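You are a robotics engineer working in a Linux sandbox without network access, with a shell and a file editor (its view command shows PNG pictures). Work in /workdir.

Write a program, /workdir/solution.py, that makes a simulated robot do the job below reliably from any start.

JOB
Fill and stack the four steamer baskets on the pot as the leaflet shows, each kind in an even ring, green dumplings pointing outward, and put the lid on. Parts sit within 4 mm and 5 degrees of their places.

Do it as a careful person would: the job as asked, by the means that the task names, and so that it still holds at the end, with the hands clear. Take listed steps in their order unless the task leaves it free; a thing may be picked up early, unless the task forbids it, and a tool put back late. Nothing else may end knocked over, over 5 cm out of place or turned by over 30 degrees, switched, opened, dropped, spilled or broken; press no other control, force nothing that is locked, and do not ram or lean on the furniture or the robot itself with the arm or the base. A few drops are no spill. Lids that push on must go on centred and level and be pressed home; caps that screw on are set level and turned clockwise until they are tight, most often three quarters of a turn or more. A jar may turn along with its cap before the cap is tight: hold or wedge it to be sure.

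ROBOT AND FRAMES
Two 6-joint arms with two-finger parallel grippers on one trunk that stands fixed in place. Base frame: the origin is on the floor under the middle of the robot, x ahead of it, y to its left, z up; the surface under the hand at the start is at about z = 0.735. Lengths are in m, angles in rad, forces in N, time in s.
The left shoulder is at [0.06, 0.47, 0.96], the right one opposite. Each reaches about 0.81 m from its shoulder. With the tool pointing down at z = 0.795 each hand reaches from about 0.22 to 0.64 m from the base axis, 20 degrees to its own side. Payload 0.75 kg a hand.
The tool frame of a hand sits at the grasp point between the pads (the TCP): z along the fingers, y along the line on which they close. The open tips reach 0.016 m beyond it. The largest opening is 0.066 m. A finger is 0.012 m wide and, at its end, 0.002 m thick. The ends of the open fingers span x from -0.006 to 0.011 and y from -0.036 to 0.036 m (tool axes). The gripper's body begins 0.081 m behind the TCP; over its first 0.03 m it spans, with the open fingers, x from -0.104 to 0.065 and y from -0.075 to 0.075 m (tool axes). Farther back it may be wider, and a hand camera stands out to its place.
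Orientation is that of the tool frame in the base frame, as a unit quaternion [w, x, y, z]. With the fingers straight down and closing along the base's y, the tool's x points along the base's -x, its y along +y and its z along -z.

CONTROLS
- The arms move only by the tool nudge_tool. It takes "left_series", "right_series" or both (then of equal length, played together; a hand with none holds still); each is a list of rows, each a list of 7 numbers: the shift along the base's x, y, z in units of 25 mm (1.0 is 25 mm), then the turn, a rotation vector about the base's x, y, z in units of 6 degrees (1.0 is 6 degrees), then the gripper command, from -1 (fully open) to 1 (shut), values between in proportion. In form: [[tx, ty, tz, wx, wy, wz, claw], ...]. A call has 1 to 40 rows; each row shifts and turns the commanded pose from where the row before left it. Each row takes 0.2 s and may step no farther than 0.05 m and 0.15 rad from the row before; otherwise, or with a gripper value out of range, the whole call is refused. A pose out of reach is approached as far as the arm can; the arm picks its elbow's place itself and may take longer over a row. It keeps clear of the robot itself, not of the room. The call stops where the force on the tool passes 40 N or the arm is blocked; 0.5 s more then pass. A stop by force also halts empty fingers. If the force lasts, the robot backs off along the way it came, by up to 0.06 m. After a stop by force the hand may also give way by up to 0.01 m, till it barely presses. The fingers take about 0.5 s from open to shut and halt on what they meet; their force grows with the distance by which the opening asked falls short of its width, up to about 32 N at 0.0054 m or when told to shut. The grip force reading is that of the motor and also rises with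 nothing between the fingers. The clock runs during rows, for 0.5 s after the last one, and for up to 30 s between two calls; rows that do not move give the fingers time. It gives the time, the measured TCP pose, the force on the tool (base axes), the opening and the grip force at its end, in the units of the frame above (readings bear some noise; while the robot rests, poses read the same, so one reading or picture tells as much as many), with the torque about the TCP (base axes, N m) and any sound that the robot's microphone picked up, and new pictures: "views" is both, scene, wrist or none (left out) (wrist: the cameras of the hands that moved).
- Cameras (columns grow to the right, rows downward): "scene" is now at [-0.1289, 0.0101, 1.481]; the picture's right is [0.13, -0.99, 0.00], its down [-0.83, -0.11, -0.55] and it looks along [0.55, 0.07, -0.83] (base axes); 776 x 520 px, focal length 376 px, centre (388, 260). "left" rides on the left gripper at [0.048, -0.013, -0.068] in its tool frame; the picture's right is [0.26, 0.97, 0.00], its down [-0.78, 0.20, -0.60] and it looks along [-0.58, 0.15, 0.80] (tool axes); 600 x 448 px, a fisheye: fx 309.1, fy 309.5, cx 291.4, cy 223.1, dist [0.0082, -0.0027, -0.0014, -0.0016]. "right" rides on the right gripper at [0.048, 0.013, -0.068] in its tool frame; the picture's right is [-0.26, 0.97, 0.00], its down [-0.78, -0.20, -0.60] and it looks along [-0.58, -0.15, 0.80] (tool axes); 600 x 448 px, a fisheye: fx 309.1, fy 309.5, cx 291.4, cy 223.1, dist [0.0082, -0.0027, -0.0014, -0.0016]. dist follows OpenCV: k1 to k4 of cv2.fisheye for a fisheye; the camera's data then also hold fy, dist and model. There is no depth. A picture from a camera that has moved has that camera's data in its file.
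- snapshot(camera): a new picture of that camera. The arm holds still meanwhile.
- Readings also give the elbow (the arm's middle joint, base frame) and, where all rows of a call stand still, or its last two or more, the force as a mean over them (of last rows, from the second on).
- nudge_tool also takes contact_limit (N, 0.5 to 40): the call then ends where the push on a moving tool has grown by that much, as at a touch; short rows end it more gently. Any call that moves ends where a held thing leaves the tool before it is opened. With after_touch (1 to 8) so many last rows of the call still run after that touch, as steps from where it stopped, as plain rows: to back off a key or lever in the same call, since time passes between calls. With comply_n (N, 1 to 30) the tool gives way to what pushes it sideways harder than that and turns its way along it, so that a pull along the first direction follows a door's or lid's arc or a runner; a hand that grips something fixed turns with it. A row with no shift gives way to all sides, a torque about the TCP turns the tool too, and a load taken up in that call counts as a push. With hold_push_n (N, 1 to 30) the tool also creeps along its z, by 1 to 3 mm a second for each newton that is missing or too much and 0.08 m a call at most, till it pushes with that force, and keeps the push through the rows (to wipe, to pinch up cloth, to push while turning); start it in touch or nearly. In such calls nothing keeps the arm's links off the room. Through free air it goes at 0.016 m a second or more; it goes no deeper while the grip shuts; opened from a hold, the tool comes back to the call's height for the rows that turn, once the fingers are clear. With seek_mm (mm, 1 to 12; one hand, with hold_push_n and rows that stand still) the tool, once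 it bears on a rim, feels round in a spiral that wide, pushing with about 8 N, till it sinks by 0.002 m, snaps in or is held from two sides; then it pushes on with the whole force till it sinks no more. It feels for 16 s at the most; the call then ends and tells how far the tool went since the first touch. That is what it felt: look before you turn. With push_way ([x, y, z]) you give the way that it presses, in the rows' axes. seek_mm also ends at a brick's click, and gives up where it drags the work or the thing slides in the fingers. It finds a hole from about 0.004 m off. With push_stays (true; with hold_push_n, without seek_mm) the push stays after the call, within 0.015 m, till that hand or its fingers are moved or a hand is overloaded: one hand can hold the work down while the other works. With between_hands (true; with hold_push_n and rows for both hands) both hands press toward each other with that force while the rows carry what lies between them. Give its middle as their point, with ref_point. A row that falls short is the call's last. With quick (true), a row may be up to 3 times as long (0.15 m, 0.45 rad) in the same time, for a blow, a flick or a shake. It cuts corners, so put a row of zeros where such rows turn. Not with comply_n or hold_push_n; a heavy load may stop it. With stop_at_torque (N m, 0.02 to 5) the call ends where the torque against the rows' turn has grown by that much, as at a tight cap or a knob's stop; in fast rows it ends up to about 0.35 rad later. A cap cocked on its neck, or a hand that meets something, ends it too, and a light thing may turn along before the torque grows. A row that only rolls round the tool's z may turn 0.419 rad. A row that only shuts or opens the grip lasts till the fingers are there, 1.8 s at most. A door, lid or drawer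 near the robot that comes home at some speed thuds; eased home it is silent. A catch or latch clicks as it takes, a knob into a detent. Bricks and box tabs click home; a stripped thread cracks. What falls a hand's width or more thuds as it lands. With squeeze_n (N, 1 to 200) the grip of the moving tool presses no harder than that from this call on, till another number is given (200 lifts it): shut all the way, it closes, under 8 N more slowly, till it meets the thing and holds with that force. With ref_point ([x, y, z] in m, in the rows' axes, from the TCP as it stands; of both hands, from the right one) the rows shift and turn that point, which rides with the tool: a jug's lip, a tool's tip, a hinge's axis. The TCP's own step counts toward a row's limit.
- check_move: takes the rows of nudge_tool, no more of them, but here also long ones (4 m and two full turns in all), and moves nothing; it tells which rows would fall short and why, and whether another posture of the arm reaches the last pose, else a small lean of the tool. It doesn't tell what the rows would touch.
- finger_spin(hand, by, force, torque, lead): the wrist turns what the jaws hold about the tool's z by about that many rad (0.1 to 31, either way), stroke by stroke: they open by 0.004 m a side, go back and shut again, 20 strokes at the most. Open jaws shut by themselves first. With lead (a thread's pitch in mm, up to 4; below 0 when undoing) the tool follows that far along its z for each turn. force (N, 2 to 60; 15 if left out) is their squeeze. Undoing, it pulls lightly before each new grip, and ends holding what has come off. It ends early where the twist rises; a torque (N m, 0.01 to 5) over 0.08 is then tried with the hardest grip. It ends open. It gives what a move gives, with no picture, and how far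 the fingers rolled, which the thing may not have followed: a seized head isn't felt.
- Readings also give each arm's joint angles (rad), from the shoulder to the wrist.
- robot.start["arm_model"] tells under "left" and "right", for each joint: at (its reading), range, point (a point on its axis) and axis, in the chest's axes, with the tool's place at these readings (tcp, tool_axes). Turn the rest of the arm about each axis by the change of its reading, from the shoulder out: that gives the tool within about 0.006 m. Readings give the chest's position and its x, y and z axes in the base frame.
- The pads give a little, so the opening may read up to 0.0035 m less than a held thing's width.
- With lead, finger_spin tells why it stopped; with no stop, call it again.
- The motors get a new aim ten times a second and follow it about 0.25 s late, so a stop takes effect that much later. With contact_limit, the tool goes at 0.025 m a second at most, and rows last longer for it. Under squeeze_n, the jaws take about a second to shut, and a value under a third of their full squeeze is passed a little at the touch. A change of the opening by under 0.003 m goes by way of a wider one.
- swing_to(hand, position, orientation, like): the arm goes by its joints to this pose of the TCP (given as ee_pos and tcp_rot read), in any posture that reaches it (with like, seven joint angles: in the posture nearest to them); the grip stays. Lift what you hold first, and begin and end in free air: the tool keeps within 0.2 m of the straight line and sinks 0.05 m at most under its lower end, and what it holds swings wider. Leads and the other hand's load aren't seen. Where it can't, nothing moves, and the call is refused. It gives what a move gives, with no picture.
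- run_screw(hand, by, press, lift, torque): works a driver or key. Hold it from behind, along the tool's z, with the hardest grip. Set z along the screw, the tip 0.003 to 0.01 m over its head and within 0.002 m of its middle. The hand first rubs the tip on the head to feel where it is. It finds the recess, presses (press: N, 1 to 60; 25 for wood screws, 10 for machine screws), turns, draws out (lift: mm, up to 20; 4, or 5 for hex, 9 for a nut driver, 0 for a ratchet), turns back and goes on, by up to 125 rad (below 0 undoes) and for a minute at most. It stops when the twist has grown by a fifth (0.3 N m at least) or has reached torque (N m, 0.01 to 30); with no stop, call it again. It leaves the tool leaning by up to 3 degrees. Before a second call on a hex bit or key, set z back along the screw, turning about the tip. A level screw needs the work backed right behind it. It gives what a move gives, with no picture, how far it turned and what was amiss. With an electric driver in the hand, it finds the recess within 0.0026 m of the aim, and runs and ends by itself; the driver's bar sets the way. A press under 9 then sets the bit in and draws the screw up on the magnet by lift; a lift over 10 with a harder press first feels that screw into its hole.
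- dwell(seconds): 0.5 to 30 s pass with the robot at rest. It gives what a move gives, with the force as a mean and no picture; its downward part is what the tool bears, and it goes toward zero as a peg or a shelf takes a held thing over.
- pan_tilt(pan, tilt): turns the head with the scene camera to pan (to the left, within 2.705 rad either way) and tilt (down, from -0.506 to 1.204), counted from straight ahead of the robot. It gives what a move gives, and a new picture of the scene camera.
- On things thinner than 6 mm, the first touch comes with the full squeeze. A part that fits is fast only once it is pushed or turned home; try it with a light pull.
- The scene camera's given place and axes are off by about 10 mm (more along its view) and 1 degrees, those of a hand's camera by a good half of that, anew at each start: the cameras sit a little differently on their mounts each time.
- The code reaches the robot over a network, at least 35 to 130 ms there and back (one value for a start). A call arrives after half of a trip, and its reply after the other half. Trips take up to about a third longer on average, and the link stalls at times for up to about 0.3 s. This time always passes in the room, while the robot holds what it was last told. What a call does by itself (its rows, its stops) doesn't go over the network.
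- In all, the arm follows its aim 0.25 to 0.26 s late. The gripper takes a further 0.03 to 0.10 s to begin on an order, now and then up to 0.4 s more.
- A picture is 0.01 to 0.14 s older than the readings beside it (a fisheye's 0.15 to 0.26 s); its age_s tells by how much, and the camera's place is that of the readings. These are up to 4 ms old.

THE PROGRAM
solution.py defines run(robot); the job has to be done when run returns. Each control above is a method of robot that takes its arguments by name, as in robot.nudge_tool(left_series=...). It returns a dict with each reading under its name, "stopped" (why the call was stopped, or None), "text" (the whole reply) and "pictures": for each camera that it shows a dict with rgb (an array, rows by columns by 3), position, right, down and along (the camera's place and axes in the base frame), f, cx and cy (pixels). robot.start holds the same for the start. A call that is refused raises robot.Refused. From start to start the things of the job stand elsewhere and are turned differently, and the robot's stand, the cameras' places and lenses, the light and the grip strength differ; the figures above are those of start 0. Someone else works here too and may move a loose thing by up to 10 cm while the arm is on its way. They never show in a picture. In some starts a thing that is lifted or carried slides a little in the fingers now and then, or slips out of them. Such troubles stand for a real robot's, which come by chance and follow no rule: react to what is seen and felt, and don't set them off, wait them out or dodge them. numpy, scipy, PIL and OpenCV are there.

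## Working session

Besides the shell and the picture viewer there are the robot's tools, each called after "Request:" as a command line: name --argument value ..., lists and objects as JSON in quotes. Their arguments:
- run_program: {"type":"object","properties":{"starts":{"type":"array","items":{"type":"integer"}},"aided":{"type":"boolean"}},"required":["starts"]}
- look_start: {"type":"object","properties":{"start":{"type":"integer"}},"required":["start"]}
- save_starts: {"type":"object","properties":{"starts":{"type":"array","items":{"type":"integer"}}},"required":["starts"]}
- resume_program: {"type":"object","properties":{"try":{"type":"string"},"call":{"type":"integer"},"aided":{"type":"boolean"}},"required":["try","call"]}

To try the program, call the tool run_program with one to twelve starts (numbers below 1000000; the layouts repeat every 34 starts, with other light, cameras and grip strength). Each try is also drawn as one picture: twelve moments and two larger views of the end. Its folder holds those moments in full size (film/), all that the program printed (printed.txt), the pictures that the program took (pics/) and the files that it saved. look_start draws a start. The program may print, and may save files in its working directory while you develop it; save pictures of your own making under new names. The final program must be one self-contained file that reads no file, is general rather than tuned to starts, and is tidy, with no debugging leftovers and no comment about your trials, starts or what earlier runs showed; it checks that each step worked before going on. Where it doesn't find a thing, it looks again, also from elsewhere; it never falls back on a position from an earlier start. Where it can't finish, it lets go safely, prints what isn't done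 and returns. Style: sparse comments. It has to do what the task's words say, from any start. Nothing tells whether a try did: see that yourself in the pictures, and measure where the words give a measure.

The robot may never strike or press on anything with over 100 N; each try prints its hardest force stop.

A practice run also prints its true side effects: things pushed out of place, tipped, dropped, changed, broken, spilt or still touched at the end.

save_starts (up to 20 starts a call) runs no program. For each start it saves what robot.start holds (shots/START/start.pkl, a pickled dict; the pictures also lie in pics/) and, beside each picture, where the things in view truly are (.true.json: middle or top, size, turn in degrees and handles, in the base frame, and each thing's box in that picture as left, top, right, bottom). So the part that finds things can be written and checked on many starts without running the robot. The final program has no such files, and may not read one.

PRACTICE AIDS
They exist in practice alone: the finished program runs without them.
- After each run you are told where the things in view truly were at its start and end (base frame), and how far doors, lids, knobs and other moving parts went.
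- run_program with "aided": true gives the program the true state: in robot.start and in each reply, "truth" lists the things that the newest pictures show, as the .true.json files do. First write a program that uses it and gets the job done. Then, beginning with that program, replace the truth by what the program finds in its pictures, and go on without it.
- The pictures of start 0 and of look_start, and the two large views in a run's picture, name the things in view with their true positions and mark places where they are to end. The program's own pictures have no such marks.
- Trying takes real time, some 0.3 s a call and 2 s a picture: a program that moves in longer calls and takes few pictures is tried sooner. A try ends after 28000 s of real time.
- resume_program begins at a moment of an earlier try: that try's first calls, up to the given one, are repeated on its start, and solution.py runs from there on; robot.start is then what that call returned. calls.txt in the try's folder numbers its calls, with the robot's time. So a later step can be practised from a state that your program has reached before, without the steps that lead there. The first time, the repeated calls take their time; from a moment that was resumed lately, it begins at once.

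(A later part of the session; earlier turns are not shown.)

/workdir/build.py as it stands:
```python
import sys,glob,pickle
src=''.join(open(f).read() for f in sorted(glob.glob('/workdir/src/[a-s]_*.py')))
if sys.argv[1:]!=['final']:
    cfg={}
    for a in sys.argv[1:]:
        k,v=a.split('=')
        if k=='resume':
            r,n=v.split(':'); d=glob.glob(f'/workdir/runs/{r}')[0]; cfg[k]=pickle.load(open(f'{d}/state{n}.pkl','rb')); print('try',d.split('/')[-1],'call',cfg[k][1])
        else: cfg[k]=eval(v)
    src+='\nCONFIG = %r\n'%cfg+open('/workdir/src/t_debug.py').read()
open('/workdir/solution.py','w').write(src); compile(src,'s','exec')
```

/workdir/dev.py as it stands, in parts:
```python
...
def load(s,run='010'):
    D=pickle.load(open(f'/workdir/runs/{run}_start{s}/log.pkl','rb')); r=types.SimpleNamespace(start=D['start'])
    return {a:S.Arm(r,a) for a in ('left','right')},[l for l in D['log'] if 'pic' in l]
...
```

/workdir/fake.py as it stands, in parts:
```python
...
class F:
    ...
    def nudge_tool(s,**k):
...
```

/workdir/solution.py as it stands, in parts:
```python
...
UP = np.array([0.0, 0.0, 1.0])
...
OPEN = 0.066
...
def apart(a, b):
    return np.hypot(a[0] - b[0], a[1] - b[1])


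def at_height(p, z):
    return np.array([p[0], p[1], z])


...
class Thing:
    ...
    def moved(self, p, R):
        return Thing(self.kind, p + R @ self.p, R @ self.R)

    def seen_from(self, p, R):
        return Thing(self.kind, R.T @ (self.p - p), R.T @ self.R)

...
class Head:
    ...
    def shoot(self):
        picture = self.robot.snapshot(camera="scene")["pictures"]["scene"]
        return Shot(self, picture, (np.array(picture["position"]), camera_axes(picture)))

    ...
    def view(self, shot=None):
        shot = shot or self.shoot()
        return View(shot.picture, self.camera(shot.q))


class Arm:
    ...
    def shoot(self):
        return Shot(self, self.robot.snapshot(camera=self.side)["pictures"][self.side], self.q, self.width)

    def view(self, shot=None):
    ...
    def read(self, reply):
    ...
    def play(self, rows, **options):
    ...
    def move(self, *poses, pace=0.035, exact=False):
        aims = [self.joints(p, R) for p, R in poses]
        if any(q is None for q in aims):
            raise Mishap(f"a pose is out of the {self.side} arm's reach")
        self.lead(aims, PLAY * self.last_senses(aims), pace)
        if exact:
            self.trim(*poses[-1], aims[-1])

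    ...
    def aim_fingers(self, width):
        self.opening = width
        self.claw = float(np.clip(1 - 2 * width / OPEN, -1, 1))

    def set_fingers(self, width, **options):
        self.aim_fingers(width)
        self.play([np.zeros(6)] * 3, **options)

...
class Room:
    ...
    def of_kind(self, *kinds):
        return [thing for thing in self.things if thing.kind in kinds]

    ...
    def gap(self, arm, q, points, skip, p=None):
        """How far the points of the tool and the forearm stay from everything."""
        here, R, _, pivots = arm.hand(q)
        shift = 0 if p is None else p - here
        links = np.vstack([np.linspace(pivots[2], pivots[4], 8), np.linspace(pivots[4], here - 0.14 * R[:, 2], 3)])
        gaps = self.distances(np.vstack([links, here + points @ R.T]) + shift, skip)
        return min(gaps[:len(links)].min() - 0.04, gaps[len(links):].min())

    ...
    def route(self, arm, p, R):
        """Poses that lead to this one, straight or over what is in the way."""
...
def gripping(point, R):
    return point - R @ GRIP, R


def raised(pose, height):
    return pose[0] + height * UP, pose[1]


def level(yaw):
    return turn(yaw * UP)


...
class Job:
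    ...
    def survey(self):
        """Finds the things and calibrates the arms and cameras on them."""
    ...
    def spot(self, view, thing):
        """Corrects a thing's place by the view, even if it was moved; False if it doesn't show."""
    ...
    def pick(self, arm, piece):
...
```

```bash
cd /workdir/runs; for r in 017* 018* 019* 020* 021* 022* 023*; do echo "== $r"; cut -c1-420 $r/printed.txt | head -24; done
```

```text
== 017_start0
cone 1 the right hand missed the cone
cone 2 [ 414. -212.] 38.1 4.7
cone 3 [ 415. -293.] 37.8 5.1
cone 1.5 the right hand missed the cone
== 018_start0
200 38.5:38.2/0.5 38.2:38.2/0.4 37.9:38.2/0.0 37.6:37.8/1.2 37.3:37.6/1.8 37.0:37.5/2.8 36.7:37.5/2.8 36.4:39.6/0.0 BROKE
2.5 0.0:26.2/0.0 BROKE
200 38.4:38.5/0.2 38.1:38.2/1.4 37.8:37.6/0.0 37.5:37.6/0.1 37.2:37.6/0.0 36.9:36.6/0.0 36.6:36.6/0.0 36.3:36.6/0.1 36.0:35.5/0.1 35.7:35.5/0.1 35.4:35.5/0.1 35.1:35.5/0.0 34.8:34.7/0.0 BROKE
3 37.0:38.1/3.9 37.0:38.1/4.0 37.0:38.1/3.6 37.0:38.2/3.6 37.0:38.2/3.6 37.0:38.2/3.6 37.0:38.2/3.4 37.0:38.2/4.0 37.0:38.2/3.9 37.0:38.2/3.6 37.0:38.2/3.5 37.0:38.2/3.8
== 019_start0
(np.float64(0.0376), 7.5) 37.6:40.0/0.1 37.3:34.9/23.6 BROKE
(0.037, 3) 36.9/0.0 BROKE
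(0.0364, 2) 37.9/3.6 37.9/3.2 38.1/3.7 38.5/1.4 36.7/0.0 BROKE
(0.037, 2) 40.4/0.0 BROKE
== 019_start9
(np.float64(0.0376), 7.5) 37.6:35.3/0.0 37.3:41.2/1.8 37.0:37.2/2.0 36.7:40.9/0.1 BROKE
(0.037, 3) 36.9/0.1 BROKE
(0.0364, 2) 37.8/2.9 36.0/0.1 BROKE
(0.037, 2) 37.8/1.5 37.5/2.1 37.2/2.4 38.1/2.7 37.8/2.9 38.1/3.7 38.1/3.0 46.2/0.1 BROKE
== 020_start0
t: 204.4
left_ee_pos: [0.3308, 0.5617, 1.1035]
left_tcp_rot: [0.003, 0.001, 1.0, -0.003]
left_force: [0.5, 0.0, 0.2]
left_mean force: [0.05, -0.03, -0.01]
left_wrist_torque: [-0.01, 0.0, 0.04]
left_gripper_width: 0.066
left_grip_force: 0.0
left_joint angles: [-0.332, -0.237, 0.0, 1.682, 0.005, 1.695, -0.332]
left_elbow: [0.0481, 0.466, 1.2657]
right_ee_pos: [0.4003, -0.145, 0.7635]
right_tcp_rot: [0.014, -0.497, 0.868, -0.006]
right_force: [0.3, 0.2, 0.4]
right_mean force: [-0.03, -0.1, 0.06]
right_wrist_torque: [-0.14, 0.08, -0.01]
right_gripper_width: 0.0327
right_grip_force: 0.1
right_joint angles: [0.771, 0.682, 0.0, 1.583, -0.026, 0.853, -0.253]
right_elbow: [0.2291, -0.306, 1.155]
right joints allow a turn about the tool's z of: [3.316, -2.793]
chest position: [0.0002, -0.0, 0.9599]
chest axes: [[1.0, 0.0, 0.0], [0.0, 1.0, 0.0], [0.0, 0.0, 1.0]]
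head pan, tilt: [0.119, 0.918]
0.25 0 37.4:37.9/0.6(+1.5s) 37.0:36.4/29.1(+0.7s) 36.6:37.4/4.3(+0.9s) 36.2:36.4/31.4(+1.4s) 35.8:37.0/6.6(+0.6s) 35.4:37.0/9.4(+0.5s) 35.0:36.7/12.7(+1.0s) 34.6:36.7/12.7(+1.0s) 34.2:36.7/15.4(+1.1s) 33.8:36.7/15.7(+1.0s) 33.4:36.6/19.7(+5.8s) 33.0:36.6/18.9(+0.7s) 32.6:32.7/0.1(+1.0s) BROKE
== 021_start0
down:58.0/0.2 w42.0:42.0/0.1 ramp37.4:36.9/0.1 BROKE v43
down:58.9/0.3 shift14:58.9/0.1 shift-28:58.9/0.1 w50.0:49.9/0.1 shift4:49.9/0.1 w44.0:43.9/0.0 w40.0:40.0/0.1 w44.0:43.9/0.1 w39.0:39.0/0.0 w44.0:43.9/0.2 w38.5:39.0/0.3 w44.0:43.9/0.1 w38.0:38.4/1.3 w44.0:44.4/0.1 w37.5:37.4/0.1 BROKE v79
down:58.0/0.1 w42.0:42.1/0.3 w38.7:38.5/0.8 w42.0:41.5/0.8 w38.3:38.7/0.0 w42.0:41.8/0.2 w37.9:38.2/1.8 w42.0:42.4/0.7 w37.5:38.1/2.3 w42.0:42.1/0.1 w37.1:39.8/1.3 BROKE v106
{'name': 'frozen yellow corn cone', 'centre': [0.42, -0.375, 0.764], 'size': [0.039, 0.039, 0.034], 'yaw': -3.0, 'tilt': 0, 'foot_top_z': [0.747, 0.781]}
== 022_start0
[(38.2, 2), (0, 2)] 39.0/0.1>23.7/1.9 BROKE
[(38.6, 2), (0, 2)] 38.7/1.2>38.7/1.1 39.1/0.4>31.9/1.2 (1.1 5.9 s) BROKE
[(38.3, 200), (0, 1)] 38.5/0.0>24.8/3.4 BROKE
== 023_start0
```

```bash
cd /workdir/runs; ls 023_start0 020_start0; for f in 023_start0/*.txt; do echo $f; wc $f; done; cat /workdir/solution.py | sed -n '/^def experiment/,$p'; cut -c1-700 023_start0/out*.txt 2>/dev/null| head -40
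```

```text
020_start0:
calls.txt
dbg
film
film.png
pics
printed.txt
solution.py
trace.txt
truth.pkl

023_start0:
calls.txt
dbg
film
film.png
grip.pkl
pics
printed.txt
solution.py
trace.txt
truth.pkl
023_start0/calls.txt
 282 1128 6211 023_start0/calls.txt
023_start0/printed.txt
0 0 0 023_start0/printed.txt
023_start0/trace.txt
  12  231 1229 023_start0/trace.txt
def experiment(job):
    arm=job.right; rng=np.random.default_rng(0); L=[]
    def W(tag,w,sq,rows=1,dz=0):
        t=_T['t']; w0=arm.width; arm.aim_fingers(w/1000); r=arm.play([np.array([0,0,dz,0,0,0])]*rows,squeeze_n=sq)
        L.append((tag,sq,w0*1000,w,arm.width*1000,r['right_grip_force'],_T['t']-t)); return r
    for sq in (200,2):
        for k in range(24):
            W('open',44+rng.uniform(0,3),sq); W('close',39-0.11*k,sq)
    for sq in (200,7,2,1):
        W('o',66,200); W('timed',0,sq,1,0.04)
        for k in range(4):
            r=job.robot.snapshot(camera='right'); L.append(('snap',sq,0,0,r.get('right_gripper_width',-1)*1000,r.get('right_grip_force',-1),r.get('t',0)))
        W('timed',0,sq,1,-0.04); W('timed',0,sq,1,0.04)
    W('o',66,200)
    piece=max(job.room.of_kind('bun'),key=lambda t:t.p[1])
    def take(*a):
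        for sq in (200,2,1):
            for k in range(14):
                W('bopen',50+rng.uniform(0,2),sq); W('bun',45.2-0.15*k,sq,3)
        for sq in (1,1,2,2,3,3,4,4,6,6):
            W('bopen',50,sq); W('bunshut',0,sq,3); r=job.robot.dwell(seconds=1); L.append(('dwell',sq,0,0,r['right_gripper_width']*1000,r['right_grip_force'],0))
        W('o',66,200); raise Done
    job.take=take
    try: job.pick(arm,piece)
    except Done: arm.move((arm.p+0.06*UP,arm.R))
    pickle.dump(L,open('grip.pkl','wb'))
```

```bash
cd /workdir/runs; python3 -c "
import pickle
L=pickle.load(open('023_start0/grip.pkl','rb'))
last=None
for t,sq,w0,w,w1,f,dt in L:
    if t in('snap',): continue
    if (t in('open','bopen')): print(); 
    print('%s[%s] %.1f>(%.2f)>%.1f/%.1f %.1fs'%(t[:5],sq,w0,w,w1,f,dt),end=' | ')
" | sed -n '1,26p;26,36p;50,102p' | awk '!s[$0]++' | cut -c1-200
```

```text
open[200] 66.0>(45.91)>46.0/0.0 83.2s | close[200] 46.0>(39.00)>39.0/0.0 1.0s | 
open[200] 39.0>(44.81)>45.0/0.0 1.0s | close[200] 45.0>(38.89)>39.0/0.0 0.7s | 
open[200] 39.0>(44.12)>43.9/0.0 0.9s | close[200] 43.9>(38.78)>39.0/0.0 1.0s | 
open[200] 39.0>(44.05)>43.9/0.0 0.9s | close[200] 43.9>(38.67)>39.0/0.1 1.2s | 
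open[200] 39.0>(46.44)>46.0/0.0 0.9s | close[200] 46.0>(38.56)>39.0/0.1 0.8s | 
open[200] 39.0>(46.74)>46.9/0.1 0.9s | close[200] 46.9>(38.45)>37.9/0.1 1.0s | 
open[200] 37.9>(45.82)>46.0/0.0 0.7s | close[200] 46.0>(38.34)>37.9/0.0 0.9s | 
open[200] 37.9>(46.19)>46.0/0.1 1.0s | close[200] 46.0>(38.23)>37.9/0.0 0.9s | 
open[200] 37.9>(45.63)>46.0/0.1 0.8s | close[200] 46.0>(38.12)>37.9/0.0 0.7s | 
open[200] 37.9>(46.81)>46.9/0.0 0.9s | close[200] 46.9>(38.01)>37.9/0.2 0.8s | 
open[200] 37.9>(46.45)>46.0/0.2 0.9s | close[200] 46.0>(37.90)>37.9/0.0 1.0s | 
open[200] 37.9>(44.01)>43.9/0.1 0.9s | close[200] 43.9>(37.79)>37.9/0.1 1.0s | 
open[200] 37.9>(46.57)>46.9/0.1 0.7s | close[200] 46.9>(37.68)>37.9/0.0 0.9s | 
open[200] 37.9>(44.10)>43.9/0.0 0.8s | close[200] 43.9>(37.57)>37.9/0.1 0.9s | 
open[200] 37.9>(46.19)>46.0/0.1 1.0s | close[200] 46.0>(37.46)>37.0/0.2 0.9s | 
open[200] 37.0>(44.53)>45.0/0.1 1.0s | close[200] 45.0>(37.35)>37.0/0.0 0.7s | 
open[200] 37.0>(46.59)>46.9/0.0 0.9s | close[200] 46.9>(37.24)>37.0/0.1 1.0s | 
open[200] 37.0>(45.62)>46.0/0.1 0.9s | close[200] 46.0>(37.13)>37.0/0.0 0.8s | 
open[200] 37.0>(44.90)>45.0/0.0 0.9s | close[200] 45.0>(37.02)>37.0/0.0 0.9s | 
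open[200] 37.0>(45.27)>45.0/0.1 0.8s | close[200] 45.0>(36.91)>37.0/0.0 0.9s | 
open[200] 37.0>(44.08)>43.9/0.1 1.0s | close[200] 43.9>(36.80)>37.0/0.1 0.9s | 
open[200] 37.0>(44.37)>43.9/0.0 1.0s | close[200] 43.9>(36.69)>37.0/0.1 0.9s | 
open[200] 37.0>(46.01)>46.0/0.1 1.0s | close[200] 46.0>(36.58)>37.0/0.1 0.7s | 
open[200] 37.0>(45.94)>46.0/0.1 0.9s | close[200] 46.0>(36.47)>36.0/0.0 1.0s | 
open[2] 36.0>(45.85)>46.0/0.1 0.9s | close[2] 46.0>(39.00)>39.0/0.1 1.0s | 
open[2] 39.0>(45.15)>45.0/0.1 0.7s | close[2] 45.0>(38.89)>37.9/0.0 1.0s | 
open[2] 37.9>(46.99)>46.9/0.1 0.7s | close[2] 46.9>(38.78)>38.9/0.0 1.1s | 
open[2] 38.9>(46.94)>46.9/0.1 0.8s | close[2] 46.9>(38.67)>36.9/0.2 1.2s | 
open[2] 36.9>(46.06)>45.9/0.1 0.7s | close[2] 45.9>(38.56)>38.9/0.0 0.9s | 
open[2] 38.9>(45.95)>45.9/0.2 0.8s | close[2] 45.9>(38.45)>38.9/0.0 0.9s | 
open[2] 38.9>(46.07)>45.9/0.1 1.0s | close[2] 45.9>(38.34)>38.9/0.1 0.9s | 
open[2] 38.9>(45.17)>44.9/0.0 0.9s | close[2] 44.9>(38.23)>37.9/0.1 0.9s | 
open[2] 37.9>(44.41)>44.9/0.1 0.9s | close[2] 44.9>(38.12)>37.9/0.1 0.8s | 
open[2] 37.9>(46.16)>45.9/0.1 0.9s | close[2] 45.9>(38.01)>39.0/0.1 1.5s | 
open[2] 39.0>(45.58)>45.9/0.1 0.8s | close[2] 45.9>(37.90)>38.9/0.1 0.9s | 
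bopen[200] 65.5>(50.17)>50.5/0.0 1.0s | bun[200] 50.5>(45.20)>45.4/2.4 1.6s | 
bopen[200] 45.4>(51.67)>51.4/0.0 0.9s | bun[200] 51.4>(45.05)>45.4/2.3 1.7s | 
bopen[200] 45.4>(51.57)>51.4/0.1 0.9s | bun[200] 51.4>(44.90)>45.3/2.7 1.2s | 
bopen[200] 45.3>(50.48)>50.3/0.0 0.7s | bun[200] 50.3>(44.75)>45.1/2.9 1.3s | 
bopen[200] 45.1>(51.75)>52.2/0.1 1.0s | bun[200] 52.2>(44.60)>45.1/3.0 1.3s | 
bopen[200] 45.1>(50.12)>50.3/0.0 1.0s | bun[200] 50.3>(44.45)>45.1/2.9 1.3s | 
bopen[200] 45.1>(50.67)>51.2/0.0 1.0s | bun[200] 51.2>(44.30)>45.1/3.0 1.1s | 
bopen[200] 45.1>(50.30)>50.3/0.0 0.9s | bun[200] 50.3>(44.15)>45.1/2.9 1.9s | 
bopen[200] 45.1>(50.90)>51.2/0.1 0.8s | bun[200] 51.2>(44.00)>45.0/4.5 1.5s | 
bopen[200] 45.0>(51.59)>52.0/0.1 1.0s | bun[200] 52.0>(43.85)>44.9/7.1 1.6s | 
bopen[200] 44.9>(50.46)>50.8/0.1 0.9s | bun[200] 50.8>(43.70)>44.9/7.8 1.2s | 
bopen[200] 44.9>(50.10)>49.8/0.2 0.9s | bun[200] 49.8>(43.55)>44.9/7.9 1.2s | 
bopen[200] 44.9>(50.81)>50.8/0.1 0.9s | bun[200] 50.8>(43.40)>44.7/8.0 1.6s | 
bopen[200] 44.7>(50.40)>50.7/0.1 0.7s | bun[200] 50.7>(43.25)>44.9/7.0 1.3s | 
bopen[2] 44.9>(50.18)>49.8/0.0 0.8s | bun[2] 49.8>(45.20)>45.4/1.7 2.0s | 
bopen[2] 45.4>(51.16)>51.4/0.0 1.0s | bun[2] 51.4>(45.05)>45.1/2.1 1.5s | 
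bopen[2] 45.1>(50.60)>50.3/0.0 0.9s | bun[2] 50.3>(44.90)>45.0/3.8 2.1s | 
bopen[2] 45.0>(51.34)>51.0/0.1 0.9s | bun[2] 51.0>(44.75)>53.1/0.1 1.4s | 
bopen[2] 53.1>(50.40)>50.7/0.1 0.8s | bun[2] 50.7>(44.60)>45.0/4.2 1.3s | 
bopen[2] 45.0>(51.88)>52.0/0.0 0.8s | bun[2] 52.0>(44.45)>44.9/5.3 1.5s | 
bopen[2] 44.9>(50.73)>50.8/0.0 1.0s | bun[2] 50.8>(44.30)>45.0/3.6 1.5s | 
bopen[2] 45.0>(50.21)>49.9/0.0 0.9s | bun[2] 49.9>(44.15)>58.0/0.4 1.8s | 
bopen[2] 58.0>(51.26)>51.2/0.1 1.2s | bun[2] 51.2>(44.00)>45.1/3.1 1.4s | 
bopen[2] 45.1>(51.85)>52.0/0.1 0.9s | bun[2] 52.0>(43.85)>45.4/1.4 1.6s | 
bopen[2] 45.4>(50.88)>50.5/0.1 0.7s | bun[2] 50.5>(43.70)>45.1/3.5 2.0s | 
bopen[2] 45.1>(51.91)>52.0/0.0 1.2s | bun[2] 52.0>(43.55)>45.1/3.7 2.0s | 
bopen[2] 45.1>(51.00)>50.7/0.2 1.5s | bun[2] 50.7>(43.40)>45.0/4.0 1.3s | 
bopen[2] 45.0>(50.85)>51.0/0.0 1.0s | bun[2] 51.0>(43.25)>45.1/3.3 1.3s | 
bopen[1] 45.1>(51.24)>51.2/0.1 0.9s | bun[1] 51.2>(45.20)>45.4/1.1 1.7s | 
bopen[1] 45.4>(51.99)>52.5/0.2 0.9s | bun[1] 52.5>(45.05)>45.3/2.7 2.0s | 
bopen[1] 45.3>(51.90)>52.4/0.0 0.7s | bun[1] 52.4>(44.90)>45.4/1.6 2.1s | 
bopen[1] 45.4>(50.92)>51.4/0.1 0.9s | bun[1] 51.4>(44.75)>47.3/1.8 1.9s | 
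bopen[1] 47.3>(51.52)>51.6/0.0 0.9s | bun[1] 51.6>(44.60)>45.0/1.6 1.4s | 
bopen[1] 45.0>(50.99)>51.0/0.0 0.9s | bun[1] 51.0>(44.45)>44.9/2.8 2.3s | 
bopen[1] 44.9>(51.06)>50.8/0.0 0.7s | bun[1] 50.8>(44.30)>44.5/2.6 1.3s | 
bopen[1] 44.5>(51.57)>51.4/0.0 1.0s | bun[1] 51.4>(44.15)>44.9/1.0 1.3s | 
bopen[1] 44.9>(50.83)>50.8/0.1 0.8s | bun[1] 50.8>(44.00)>54.0/0.1 1.5s | 
bopen[1] 54.0>(51.47)>51.0/0.0 0.7s | bun[1] 51.0>(43.85)>44.2/0.5 1.4s | 
bopen[1] 44.2>(51.42)>51.2/0.1 0.9s | bun[1] 51.2>(43.70)>43.9/2.6 1.9s | 
bopen[1] 43.9>(51.86)>52.0/0.2 0.9s | bun[1] 52.0>(43.55)>43.9/1.9 1.5s | 
bopen[1] 43.9>(50.23)>49.9/0.0 1.1s | bun[1] 49.9>(43.40)>54.1/0.1 2.2s | 
bopen[1] 54.1>(51.46)>51.6/0.1 0.9s | bun[1] 51.6>(43.25)>50.4/0.0 2.2s | 
bopen[1] 50.4>(50.00)>49.6/0.1 1.1s | bunsh[1] 49.6>(0.00)>43.9/3.3 2.1s | dwell[1] 0.0>(0.00)>43.9/3.7 0.0s | 
bopen[1] 43.9>(50.00)>49.9/0.1 1.0s | bunsh[1] 49.9>(0.00)>43.9/3.0 1.5s | dwell[1] 0.0>(0.00)>43.9/3.3 0.0s | 
bopen[2] 43.9>(50.00)>49.9/0.2 0.8s | bunsh[2] 49.9>(0.00)>43.9/3.2 1.5s | dwell[2] 0.0>(0.00)>43.9/3.2 0.0s | 
bopen[2] 43.9>(50.00)>49.9/0.1 0.9s | bunsh[2] 49.9>(0.00)>43.8/3.8 2.7s | dwell[2] 0.0>(0.00)>43.7/3.6 0.0s | 
bopen[3] 43.8>(50.00)>49.6/0.0 1.4s | bunsh[3] 49.6>(0.00)>44.4/4.1 1.6s | dwell[3] 0.0>(0.00)>44.4/4.1 0.0s | 
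bopen[3] 44.4>(50.00)>49.9/0.0 1.5s | bunsh[3] 49.9>(0.00)>43.9/4.3 2.0s | dwell[3] 0.0>(0.00)>43.9/4.4 0.0s | 
bopen[4] 43.9>(50.00)>49.3/0.0 1.1s | bunsh[4] 49.3>(0.00)>43.8/4.7 1.5s | dwell[4] 0.0>(0.00)>43.8/4.9 0.0s | 
bopen[4] 43.8>(50.00)>49.8/0.0 0.9s | bunsh[4] 49.8>(0.00)>43.9/3.5 1.6s | dwell[4] 0.0>(0.00)>43.9/3.3 0.0s | 
bopen[6] 43.9>(50.00)>49.9/0.0 0.9s | bunsh[6] 49.9>(0.00)>43.5/8.6 1.6s | dwell[6] 0.0>(0.00)>43.5/8.7 0.0s | 
bopen[6] 43.5>(50.00)>50.5/0.2 1.0s | bunsh[6] 50.5>(0.00)>44.2/6.1 1.9s | dwell[6] 0.0>(0.00)>44.2/6.4 0.0s | o[200] 44.2>(66.00)>66.0/0.1 0.9s | 
```

```bash
cd /workdir; cat > tmp/exp_wedge.py <<'EOF'
class Done(Exception): pass
def experiment(job):
    arm=job.right; N=[0]
    if not job.pot: job.survey()
    def gone():
        arm.shoot(); n=sum((t.get('centre') or [0,0,0])[2]<-1 for t in _T['truth']); b=n>N[0]; N[0]=max(n,N[0]); return b
    def S(piece):
        tip=(arm.p+arm.R[:,2]*0.016-piece.p)[2]*1000; r=_T['reply']
        return '%.1f:%.1f/%.1f/%.0f'%(tip,arm.width*1000,r['right_grip_force'],arm.force[2])
    arm.set_fingers(OPEN,squeeze_n=200)
    for piece,w0 in zip(sorted(job.room.of_kind('cone'),key=lambda t:-t.p[1]),PLANS):
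        def descend(arm,above,pose):
            arm.move(*job.room.route(arm,*above),raised(pose,0.016),pace=0.02,exact=True)
            arm.set_fingers(OPEN); arm.set_fingers(w0/1000); out=[S(piece)]
            arm.move(raised(pose,0.013),pace=0.004); out.append(S(piece)); top=0
            for k in range(30):
                arm.play([np.array([0,0,-0.04,0,0,0]),np.zeros(6)]); out.append(S(piece))
                f=_T['reply']['right_grip_force']; top=max(top,f)
                if top>1.5 and f<0.3*top or (arm.p-pose[0])[2]<-0.0015: break
            if gone(): out.append('BROKE')
            else:
                arm.move((arm.p+0.02*UP,arm.R),pace=0.005); out.append('UP '+S(piece))
                job.robot.dwell(seconds=10); arm.play([np.zeros(6)]); out.append(S(piece))
                arm.shoot(); out.append(str([t['centre'] for t in _T['truth'] if 'cone' in t['name'] and apart(t['centre'],piece.p)<0.02]))
                arm.move((arm.p-0.019*UP,arm.R),pace=0.005)
            print(w0,' '.join(out)); arm.set_fingers(0.055); raise Done
        job.descend=descend
        try: job.pick(arm,piece)
        except Done: arm.move((arm.p+0.06*UP,arm.R))
EOF
python3 build.py resume=015_start0:1 exp=1; cat tmp/exp_wedge.py >> solution.py; echo "PLANS=[37,36,35,34]" >> solution.py
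```

```text
try 015_start0 call 32
```

Request:
resume_program --try "015_start0" --call 32 --aided true

```text
start 0: the program ran to its end; ended at 241 s after 135 calls; force stops 1, the hardest at 40 N; side effects: st corn0 broken; st corn1 broken; st corn2 broken; st corn3 broken; picture: runs/024_start0/film.png
truly, at the start (base frame, m): steamer pot middle [0.542, 0.025, 0.784], turned -90.0 degrees; bamboo steamer basket middle [0.378, 0.387, 0.774], turned -90.0 degrees; frozen white bun middle [0.31, -0.122, 0.763], turned -3.0 degrees; frozen white bun middle [0.34, -0.215, 0.763], turned -9.0 degrees; frozen white bun middle [0.318, -0.324, 0.763], turned -83.0 degrees; bamboo steamer basket middle [0.378, 0.207, 0.774], turned -53.0 degrees; frozen yellow corn cone middle [0.395, -0.153, 0.764], turned -81.0 degrees; frozen yellow corn cone middle [0.42, -0.215, 0.764], turned -2.0 degrees; frozen yellow corn cone middle [0.42, -0.295, 0.764], turned -9.0 degrees; frozen yellow corn cone middle [0.42, -0.375, 0.764], turned -3.0 degrees; bamboo steamer basket middle [0.604, 0.42, 0.774], turned -166.0 degrees; frozen green dumpling middle [0.5, -0.135, 0.761], turned 8.0 degrees; frozen green dumpling middle [0.489, -0.206, 0.761], turned -126.0 degrees; frozen green dumpling middle [0.309, -0.383, 0.761], turned -13.0 degrees; frozen green dumpling middle [0.488, -0.368, 0.761], turned 101.0 degrees; bamboo steamer basket middle [0.556, 0.207, 0.774], turned 21.0 degrees
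truly, at the end (base frame, m): steamer pot middle [0.542, 0.025, 0.784], turned -90.0 degrees; bamboo steamer basket middle [0.378, 0.387, 0.774], turned -90.0 degrees; frozen white bun middle [0.31, -0.122, 0.763], turned -3.0 degrees; frozen white bun middle [0.34, -0.215, 0.763], turned -9.0 degrees; frozen white bun middle [0.318, -0.324, 0.763], turned -83.0 degrees; bamboo steamer basket middle [0.378, 0.207, 0.774], turned -53.0 degrees; frozen yellow corn cone middle [-8.549, -1.653, -59.983], turned -83.0 degrees; frozen yellow corn cone middle [-8.55, -0.653, -59.983], turned -3.0 degrees; frozen yellow corn cone middle [-8.55, 0.347, -59.983], turned -9.0 degrees; frozen yellow corn cone middle [0.428, -0.375, 0.764], turned -5.0 degrees; bamboo steamer basket middle [0.604, 0.42, 0.774], turned -166.0 degrees; frozen green dumpling middle [0.5, -0.135, 0.761], turned 8.0 degrees; frozen green dumpling middle [0.489, -0.206, 0.761], turned -126.0 degrees; frozen green dumpling middle [0.309, -0.383, 0.761], turned -13.0 degrees; frozen green dumpling middle [0.488, -0.368, 0.761], turned 101.0 degrees; bamboo steamer basket middle [0.556, 0.207, 0.774], turned 21.0 degrees
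37 20.3:37.0/0.0/-1 17.2:37.0/0.0/2 16.1:37.0/0.1/2 15.1:37.0/0.1/2 14.1:37.0/0.1/2 13.3:37.0/0.1/3 12.9:37.0/0.1/1 11.8:37.0/0.7/2 11.1:37.0/0.3/1 10.0:37.0/0.1/2 9.3:37.0/0.1/2 9.3:37.0/0.2/2 8.5:37.2/1.6/4 8.1:37.4/1.2/3 7.8:37.4/1.1/3 4.7:36.7/0.1/2 BROKE
36 21.4:35.8/0.0/-0 16.6:35.8/0.6/4 16.3:36.0/1.0/5 15.9:36.3/1.2/7 15.8:36.3/1.7/7 14.0:36.7/3.1/6 13.6:36.7/2.6/6 13.1:36.7/2.7/6 12.5:36.7/3.6/6 11.1:37.0/4.0/8 10.3:37.0/3.9/7 9.3:37.2/4.6/8 8.9:37.4/5.5/8 8.4:37.4/5.3/9 3.6:38.5/0.1/1 BROKE
35 21.3:34.9/0.1/0 17.5:35.2/0.8/5 17.1:35.2/1.2/4 13.0:35.5/0.1/2 12.3:35.5/0.0/3 11.8:35.5/0.1/2 11.4:35.5/0.1/2 11.3:35.5/0.8/5 11.2:35.5/1.2/8 11.0:35.7/1.1/10 10.9:35.8/1.3/12 10.9:35.8/1.3/12 10.4:35.8/1.5/16 10.3:36.0/1.6/18 10.3:36.0/1.8/20 9.2:35.8/1.4/20 9.2:35.8/1.9/21 9.1:36.0/2.0/23 9.2:36.2/2.1/25 9.3:36.2/2.3/26 9.3:36.2/1.9/27 9.2:36.2/1.7/29 9.2:36.2/1.7/30 9.2:36.2/2.3/31 9.3:36.2/1.8/32 9.3:36.2/2.0/34 9.3:36.2/1.8/34 9.2:36.2/2.4/37 10.0:35.7/0.7/5 BROKE
34 19.1:33.6/0.0/-2 18.3:33.8/0.4/2 18.0:33.9/0.5/3 17.3:34.0/1.4/5 17.0:34.2/1.7/6 16.4:34.5/3.4/8 15.9:34.9/3.9/8 14.7:34.9/4.3/7 14.5:34.9/4.7/8 14.0:35.1/5.2/10 13.1:35.4/5.7/10 12.6:35.5/6.1/12 11.9:35.5/9.4/12 11.8:35.5/9.2/14 11.4:35.7/9.1/17 11.1:35.8/10.4/17 10.0:36.2/10.7/18 9.2:36.2/15.4/19 9.2:36.2/14.6/20 9.2:36.2/14.8/22 9.2:36.3/15.4/23 9.2:36.3/15.4/24 9.2:36.3/15.3/25 9.0:36.3/15.6/26 7.9:36.7/17.2/26 7.3:37.0/17.6/28 6.9:37.0/18.2/27 6.2:37.4/18.6/28 6.0:37.4/18.9/28 3.5:37.4/19.1/25 3.5:37.4/18.8/26 3.4:37.4/18.7/28 UP 10.6:37.4/18.6/1 11.7:37.4/18.6/-0 [[0.426, -0.376, 0.772]]
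```

```bash
cd /workdir; cat > tmp/exp_phase.py <<'EOF'
class Done(Exception): pass
def experiment(job):
    arm=job.right; N=[0]; rng=np.random.default_rng(1)
    def rows(ws,sq=200):
        r=job.robot.nudge_tool(right_series=[[0]*6+[1-2*w/66] for w in ws],squeeze_n=sq); arm.read(r); arm.aim_fingers(ws[-1]/1000); return '%.2f'%(arm.width*1000)
    rows([66]*3)
    print('rev1',[ (rows([30,46,46,46])) for k in range(6)])
    print('rev2',[ (rows([66,46,46,46])) for k in range(6)])
    print('rev3',[ (rows([0,46,46,46])) for k in range(6)])
    print('rev4',[ (rows([42,50,46,46,46])) for k in range(6)])
    print('small',[ (rows([46+(k%2)*1.3]*3)) for k in range(6)])
    print('full',[ (rows([66]*3),rows([46]*3)) for k in range(4)])
    print('shut',[ (sq,rows([0]*3,sq),rows([46]*3)) for sq in (1,2,4,7,10,15,20,200)])
    print('part',[ (w,rows([w]*3),rows([46]*3)) for w in (0.3,0.6,1,1.5)])
    print('caprev',[ (rows([30,46,46,46],2),rows([52]*3)) for k in range(4)])
    def gone():
        arm.shoot(); n=sum((t.get('centre') or [0,0,0])[2]<-1 for t in _T['truth']); b=n>N[0]; N[0]=max(n,N[0]); return b
    def S(piece):
        tip=(arm.p+arm.R[:,2]*0.016-piece.p)[2]*1000; r=_T['reply']
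        return '%.1f:%.1f/%.1f'%(tip,arm.width*1000,r['right_grip_force'])
    def where(piece):
        arm.shoot(); return str([(t['centre'],t['tilt']) for t in _T['truth'] if 'cone' in t['name'] and apart(t['centre'],piece.p)<0.02])
    for piece,(w0,cap) in zip(sorted(job.room.of_kind('cone'),key=lambda t:-t.p[1]),PLANS):
        def descend(arm,above,pose):
            arm.move(*job.room.route(arm,*above),raised(pose,0.014),pace=0.02,exact=True)
            out=[]
            for k in range(16):
                arm.set_fingers(w0/1000); out.append(S(piece))
                if _T['reply']['right_grip_force']>0.9: break
                arm.set_fingers(0.043); arm.move(raised(pose,0.013-0.001*k),pace=0.004)
            p=arm.p
            arm.move((arm.p+0.04*UP,arm.R),pace=0.01); out.append('UP '+S(piece)+where(piece))
            arm.move((arm.p,level(0.8)@arm.R),(arm.p+(0,0.05,0),arm.R),(arm.p,arm.R)); out.append(S(piece)+where(piece))
            arm.move((p+0.001*UP,arm.R),pace=0.005); out.append('DOWN '+S(piece))
            if cap:
                arm.set_fingers(0,squeeze_n=cap); out.append('cap '+S(piece))
            if gone(): out.append('BROKE')
            print(w0,' '.join(out)); arm.set_fingers(0.055); arm.set_fingers(0.055,squeeze_n=200); raise Done
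        job.descend=descend
        try: job.pick(arm,piece)
        except Done: arm.move((arm.p+0.06*UP,arm.R))
EOF
python3 build.py resume=015_start0:1 exp=1; cat tmp/exp_phase.py >> solution.py; echo "PLANS=[(37,0),(37,2),(37,2),(37,3)]" >> solution.py
```

```text
try 015_start0 call 32
```

Request:
resume_program --try "015_start0" --call 32 --aided true

```text
start 0: the program ran to its end; ended at 491 s after 254 calls; force stops 0; side effects: st corn1 broken; st corn3 broken; picture: runs/025_start0/film.png
truly, at the start (base frame, m): steamer pot middle [0.542, 0.025, 0.784], turned -90.0 degrees; bamboo steamer basket middle [0.378, 0.387, 0.774], turned -90.0 degrees; frozen white bun middle [0.31, -0.122, 0.763], turned -3.0 degrees; frozen white bun middle [0.34, -0.215, 0.763], turned -9.0 degrees; frozen white bun middle [0.318, -0.324, 0.763], turned -83.0 degrees; bamboo steamer basket middle [0.378, 0.207, 0.774], turned -53.0 degrees; frozen yellow corn cone middle [0.395, -0.153, 0.764], turned -81.0 degrees; frozen yellow corn cone middle [0.42, -0.215, 0.764], turned -2.0 degrees; frozen yellow corn cone middle [0.42, -0.295, 0.764], turned -9.0 degrees; frozen yellow corn cone middle [0.42, -0.375, 0.764], turned -3.0 degrees; bamboo steamer basket middle [0.604, 0.42, 0.774], turned -166.0 degrees; frozen green dumpling middle [0.5, -0.135, 0.761], turned 8.0 degrees; frozen green dumpling middle [0.489, -0.206, 0.761], turned -126.0 degrees; frozen green dumpling middle [0.309, -0.383, 0.761], turned -13.0 degrees; frozen green dumpling middle [0.488, -0.368, 0.761], turned 101.0 degrees; bamboo steamer basket middle [0.556, 0.207, 0.774], turned 21.0 degrees
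truly, at the end (base frame, m): steamer pot middle [0.542, 0.025, 0.784], turned -90.0 degrees; bamboo steamer basket middle [0.378, 0.387, 0.774], turned -90.0 degrees; frozen white bun middle [0.31, -0.122, 0.763], turned -3.0 degrees; frozen white bun middle [0.34, -0.215, 0.763], turned -9.0 degrees; frozen white bun middle [0.318, -0.324, 0.763], turned -83.0 degrees; bamboo steamer basket middle [0.378, 0.207, 0.774], turned -53.0 degrees; frozen yellow corn cone middle [0.396, -0.156, 0.764], turned -82.0 degrees; frozen yellow corn cone middle [-8.55, -0.653, -59.983], turned -8.0 degrees; frozen yellow corn cone middle [0.417, -0.294, 0.764], turned -1.0 degrees; frozen yellow corn cone middle [-8.551, 1.347, -59.983], turned -6.0 degrees; bamboo steamer basket middle [0.604, 0.42, 0.774], turned -166.0 degrees; frozen green dumpling middle [0.5, -0.135, 0.761], turned 8.0 degrees; frozen green dumpling middle [0.489, -0.206, 0.761], turned -126.0 degrees; frozen green dumpling middle [0.309, -0.383, 0.761], turned -13.0 degrees; frozen green dumpling middle [0.488, -0.368, 0.761], turned 101.0 degrees; bamboo steamer basket middle [0.556, 0.207, 0.774], turned 21.0 degrees
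rev1 ['46.00', '46.00', '46.00', '46.00', '46.00', '46.00']
rev2 ['46.00', '46.00', '46.00', '46.00', '46.00', '46.00']
rev3 ['46.00', '45.70', '45.70', '45.70', '46.20', '46.20']
rev4 ['46.00', '46.00', '46.20', '46.20', '46.40', '46.40']
small ['46.40', '47.30', '46.20', '47.30', '46.00', '47.10']
full [('66.00', '46.00'), ('66.00', '46.00'), ('66.00', '46.00'), ('66.00', '46.00')]
shut [(1, '0.00', '45.90'), (2, '0.00', '46.00'), (4, '0.10', '45.60'), (7, '0.00', '46.20'), (10, '0.10', '46.40'), (15, '0.00', '46.40'), (20, '0.00', '45.90'), (200, '0.00', '46.00')]
part [(0.3, '0.00', '45.70'), (0.6, '0.00', '45.70'), (1, '0.00', '46.20'), (1.5, '2.40', '46.50')]
caprev [('46.50', '52.50'), ('46.50', '52.50'), ('46.50', '52.50'), ('46.50', '52.50')]
37 18.3:37.5/0.1 17.4:37.5/0.1 14.7:37.5/0.1 16.6:37.5/0.0 12.9:37.5/0.1 14.5:37.5/0.1 9.2:37.5/0.0 13.2:37.5/0.1 7.8:37.0/1.7 UP 48.1:37.2/2.1[([0.396, -0.153, 0.804], 0)] 48.6:37.2/2.0[([0.396, -0.155, 0.805], 1)] DOWN 8.3:37.2/2.2
37 19.0:37.2/0.1 16.3:37.2/0.1 17.2:37.2/0.1 13.4:37.4/0.1 15.6:37.4/0.2 12.3:37.5/0.1 14.1:37.5/0.1 8.3:37.5/0.2 12.0:37.5/0.1 8.3:37.5/0.0 9.2:37.5/0.2 5.0:37.5/0.1 8.3:37.5/0.1 3.8:37.5/0.1 5.2:37.5/0.0 2.7:37.9/2.4 UP 41.7:37.2/0.0[] 40.5:37.2/0.0[] DOWN 6.3:37.2/0.1 cap 6.6:21.6/3.6 BROKE
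37 17.2:36.6/0.1 16.4:36.6/0.0 15.8:36.7/0.4 16.9:36.7/0.1 13.1:36.7/0.3 14.8:36.7/0.1 11.0:36.7/0.2 12.1:36.9/0.0 9.4:37.0/0.4 10.1:37.0/0.0 5.9:37.5/1.7 UP 48.0:37.5/0.9[([0.421, -0.293, 0.806], 1)] 48.3:37.5/1.4[([0.42, -0.295, 0.806], 0)] DOWN 6.3:37.5/2.0 cap 6.2:37.5/1.3
37 17.4:37.5/0.0 16.4:37.5/0.2 16.9:37.5/0.2 14.1:37.5/0.0 15.9:37.5/0.0 11.7:37.5/0.0 13.5:37.5/0.0 10.8:36.9/1.2 UP 52.5:36.9/1.7[([0.42, -0.373, 0.806], 1)] 52.0:36.9/1.4[([0.419, -0.374, 0.805], 0)] DOWN 10.9:36.9/1.1 cap 9.8:20.8/5.3 BROKE
```

```bash
cd /workdir; cat > tmp/exp_ease.py <<'EOF'
class Done(Exception): pass
def experiment(job):
    arm=job.right; N=[0]; rng=np.random.default_rng(SEED); log=open('ease.txt','a')
    if not job.pot: job.survey()
    def gone():
        arm.shoot(); n=sum((t.get('centre') or [0,0,0])[2]<-1 for t in _T['truth']); b=n>N[0]; N[0]=max(n,N[0]); return b
    F=lambda:_T['reply']['right_grip_force']
    def set_gap(width):
        seen=[]
        for k in range(40):
            arm.set_fingers(width+0.00015+0.001*(k%2)); seen.append('%.1f'%(arm.width*1000))
            if k%2==0 and abs(arm.width-width)<0.00013: break
        return 'gap(%.2f) '%(width*1000)+' '.join(seen)
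    arm.set_fingers(OPEN,squeeze_n=200); stats=[]
    for piece in sorted(job.room.of_kind('cone'),key=lambda t:-t.p[1])[:CONES]:
        def descend(arm,above,pose):
            for rep in range(REPEAT):
                R=level(rng.uniform(-.3,.3))@pose[1]; g=gripping(piece.p+0.0085*UP,R); t0=_T['t']
                width=0.0379; res='none'
                for ps in range(5):
                    arm.move(raised(g,0.02),pace=0.02); out=[set_gap(width),'|']; a=arm.width
                    arm.move(raised(g,0.012),pace=0.01,exact=True); top=0
                    for k in range(24):
                        arm.play([np.array([0,0,-0.04,0,0,0])]); e=R.T@(arm.p-g[0])*1000; top=max(top,F())
                        if F()>0.4 or arm.width>a+0.0001: out.append('%.1f:%.1f/%.1f'%(2.5-e[2],arm.width*1000,F()))
                        if F()>2.0 or e[2]>-0.5: break
                    arm.play([np.zeros(6)]); f=F(); out.append('| n%d xy %.1f %.1f z%.1f end %.1f/%.1f'%(k,e[0],e[1],2.5-e[2],arm.width*1000,f))
                    log.write(' '.join(out)+'\n')
                    if f>0.7: break
                    width=a-0.0004
                t1=_T['t']; p=arm.p; held=piece.seen_from(arm.p,arm.R); held.p[1]=0
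                arm.move((p+0.03*UP,R),pace=0.01); arm.move((p+0.04*UP,level(0.6)@R),(p+0.03*UP,R)); f2=F()
                b=gone(); tr=[t for t in _T['truth'] if 'cone' in t['name'] and apart(t['centre'],piece.p)<0.02]
                up=bool(tr) and tr[0]['centre'][2]>0.775
                res='BROKE' if b else 'ok' if up else 'drop'; log.write('   => %s f %.1f tilt %s %.0fs\n'%(res,f2,tr and tr[0]['tilt'],t1-t0)); log.flush(); stats.append(res)
                if b: break
                arm.move((p,R),pace=0.008); piece.p=at_height(held.moved(arm.p,arm.R).p,piece.p[2]); arm.set_fingers(0.05)
                if rep%3==2: arm.move(above); job.spot(arm.view(),piece)
            arm.set_fingers(0.055); raise Done
        job.descend=descend
        try: job.pick(arm,piece)
        except Done: arm.move((arm.p+0.06*UP,arm.R))
    print({k:stats.count(k) for k in set(stats)})
EOF
python3 build.py resume=015_start0:1 exp=1; cat tmp/exp_ease.py >> solution.py; echo "SEED=0;CONES=3;REPEAT=5" >> solution.py
```

```text
try 015_start0 call 32
```

Request:
resume_program --try "015_start0" --call 32 --aided true

```text
start 0: the program ran to its end; ended at 3557 s after 3294 calls; force stops 0; side effects: none; picture: runs/026_start0/film.png
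truly, at the start (base frame, m): steamer pot middle [0.542, 0.025, 0.784], turned -90.0 degrees; bamboo steamer basket middle [0.378, 0.387, 0.774], turned -90.0 degrees; frozen white bun middle [0.31, -0.122, 0.763], turned -3.0 degrees; frozen white bun middle [0.34, -0.215, 0.763], turned -9.0 degrees; frozen white bun middle [0.318, -0.324, 0.763], turned -83.0 degrees; bamboo steamer basket middle [0.378, 0.207, 0.774], turned -53.0 degrees; frozen yellow corn cone middle [0.395, -0.153, 0.764], turned -81.0 degrees; frozen yellow corn cone middle [0.42, -0.215, 0.764], turned -2.0 degrees; frozen yellow corn cone middle [0.42, -0.295, 0.764], turned -9.0 degrees; frozen yellow corn cone middle [0.42, -0.375, 0.764], turned -3.0 degrees; bamboo steamer basket middle [0.604, 0.42, 0.774], turned -166.0 degrees; frozen green dumpling middle [0.5, -0.135, 0.761], turned 8.0 degrees; frozen green dumpling middle [0.489, -0.206, 0.761], turned -126.0 degrees; frozen green dumpling middle [0.309, -0.383, 0.761], turned -13.0 degrees; frozen green dumpling middle [0.488, -0.368, 0.761], turned 101.0 degrees; bamboo steamer basket middle [0.556, 0.207, 0.774], turned 21.0 degrees
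truly, at the end (base frame, m): steamer pot middle [0.542, 0.025, 0.784], turned -90.0 degrees; bamboo steamer basket middle [0.378, 0.387, 0.774], turned -90.0 degrees; frozen white bun middle [0.31, -0.122, 0.763], turned -3.0 degrees; frozen white bun middle [0.34, -0.215, 0.763], turned -9.0 degrees; frozen white bun middle [0.318, -0.324, 0.763], turned -83.0 degrees; bamboo steamer basket middle [0.378, 0.207, 0.774], turned -53.0 degrees; frozen yellow corn cone middle [0.393, -0.164, 0.764], turned -103.0 degrees; frozen yellow corn cone middle [0.446, -0.221, 0.764], turned -46.0 degrees; frozen yellow corn cone middle [0.439, -0.313, 0.764], turned -16.0 degrees; frozen yellow corn cone middle [0.42, -0.375, 0.764], turned -3.0 degrees; bamboo steamer basket middle [0.604, 0.42, 0.774], turned -166.0 degrees; frozen green dumpling middle [0.5, -0.135, 0.761], turned 8.0 degrees; frozen green dumpling middle [0.493, -0.206, 0.761], turned -124.0 degrees; frozen green dumpling middle [0.309, -0.383, 0.761], turned -13.0 degrees; frozen green dumpling middle [0.488, -0.368, 0.761], turned 101.0 degrees; bamboo steamer basket middle [0.556, 0.207, 0.774], turned 21.0 degrees
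{'ok': 3, 'drop': 12}
```

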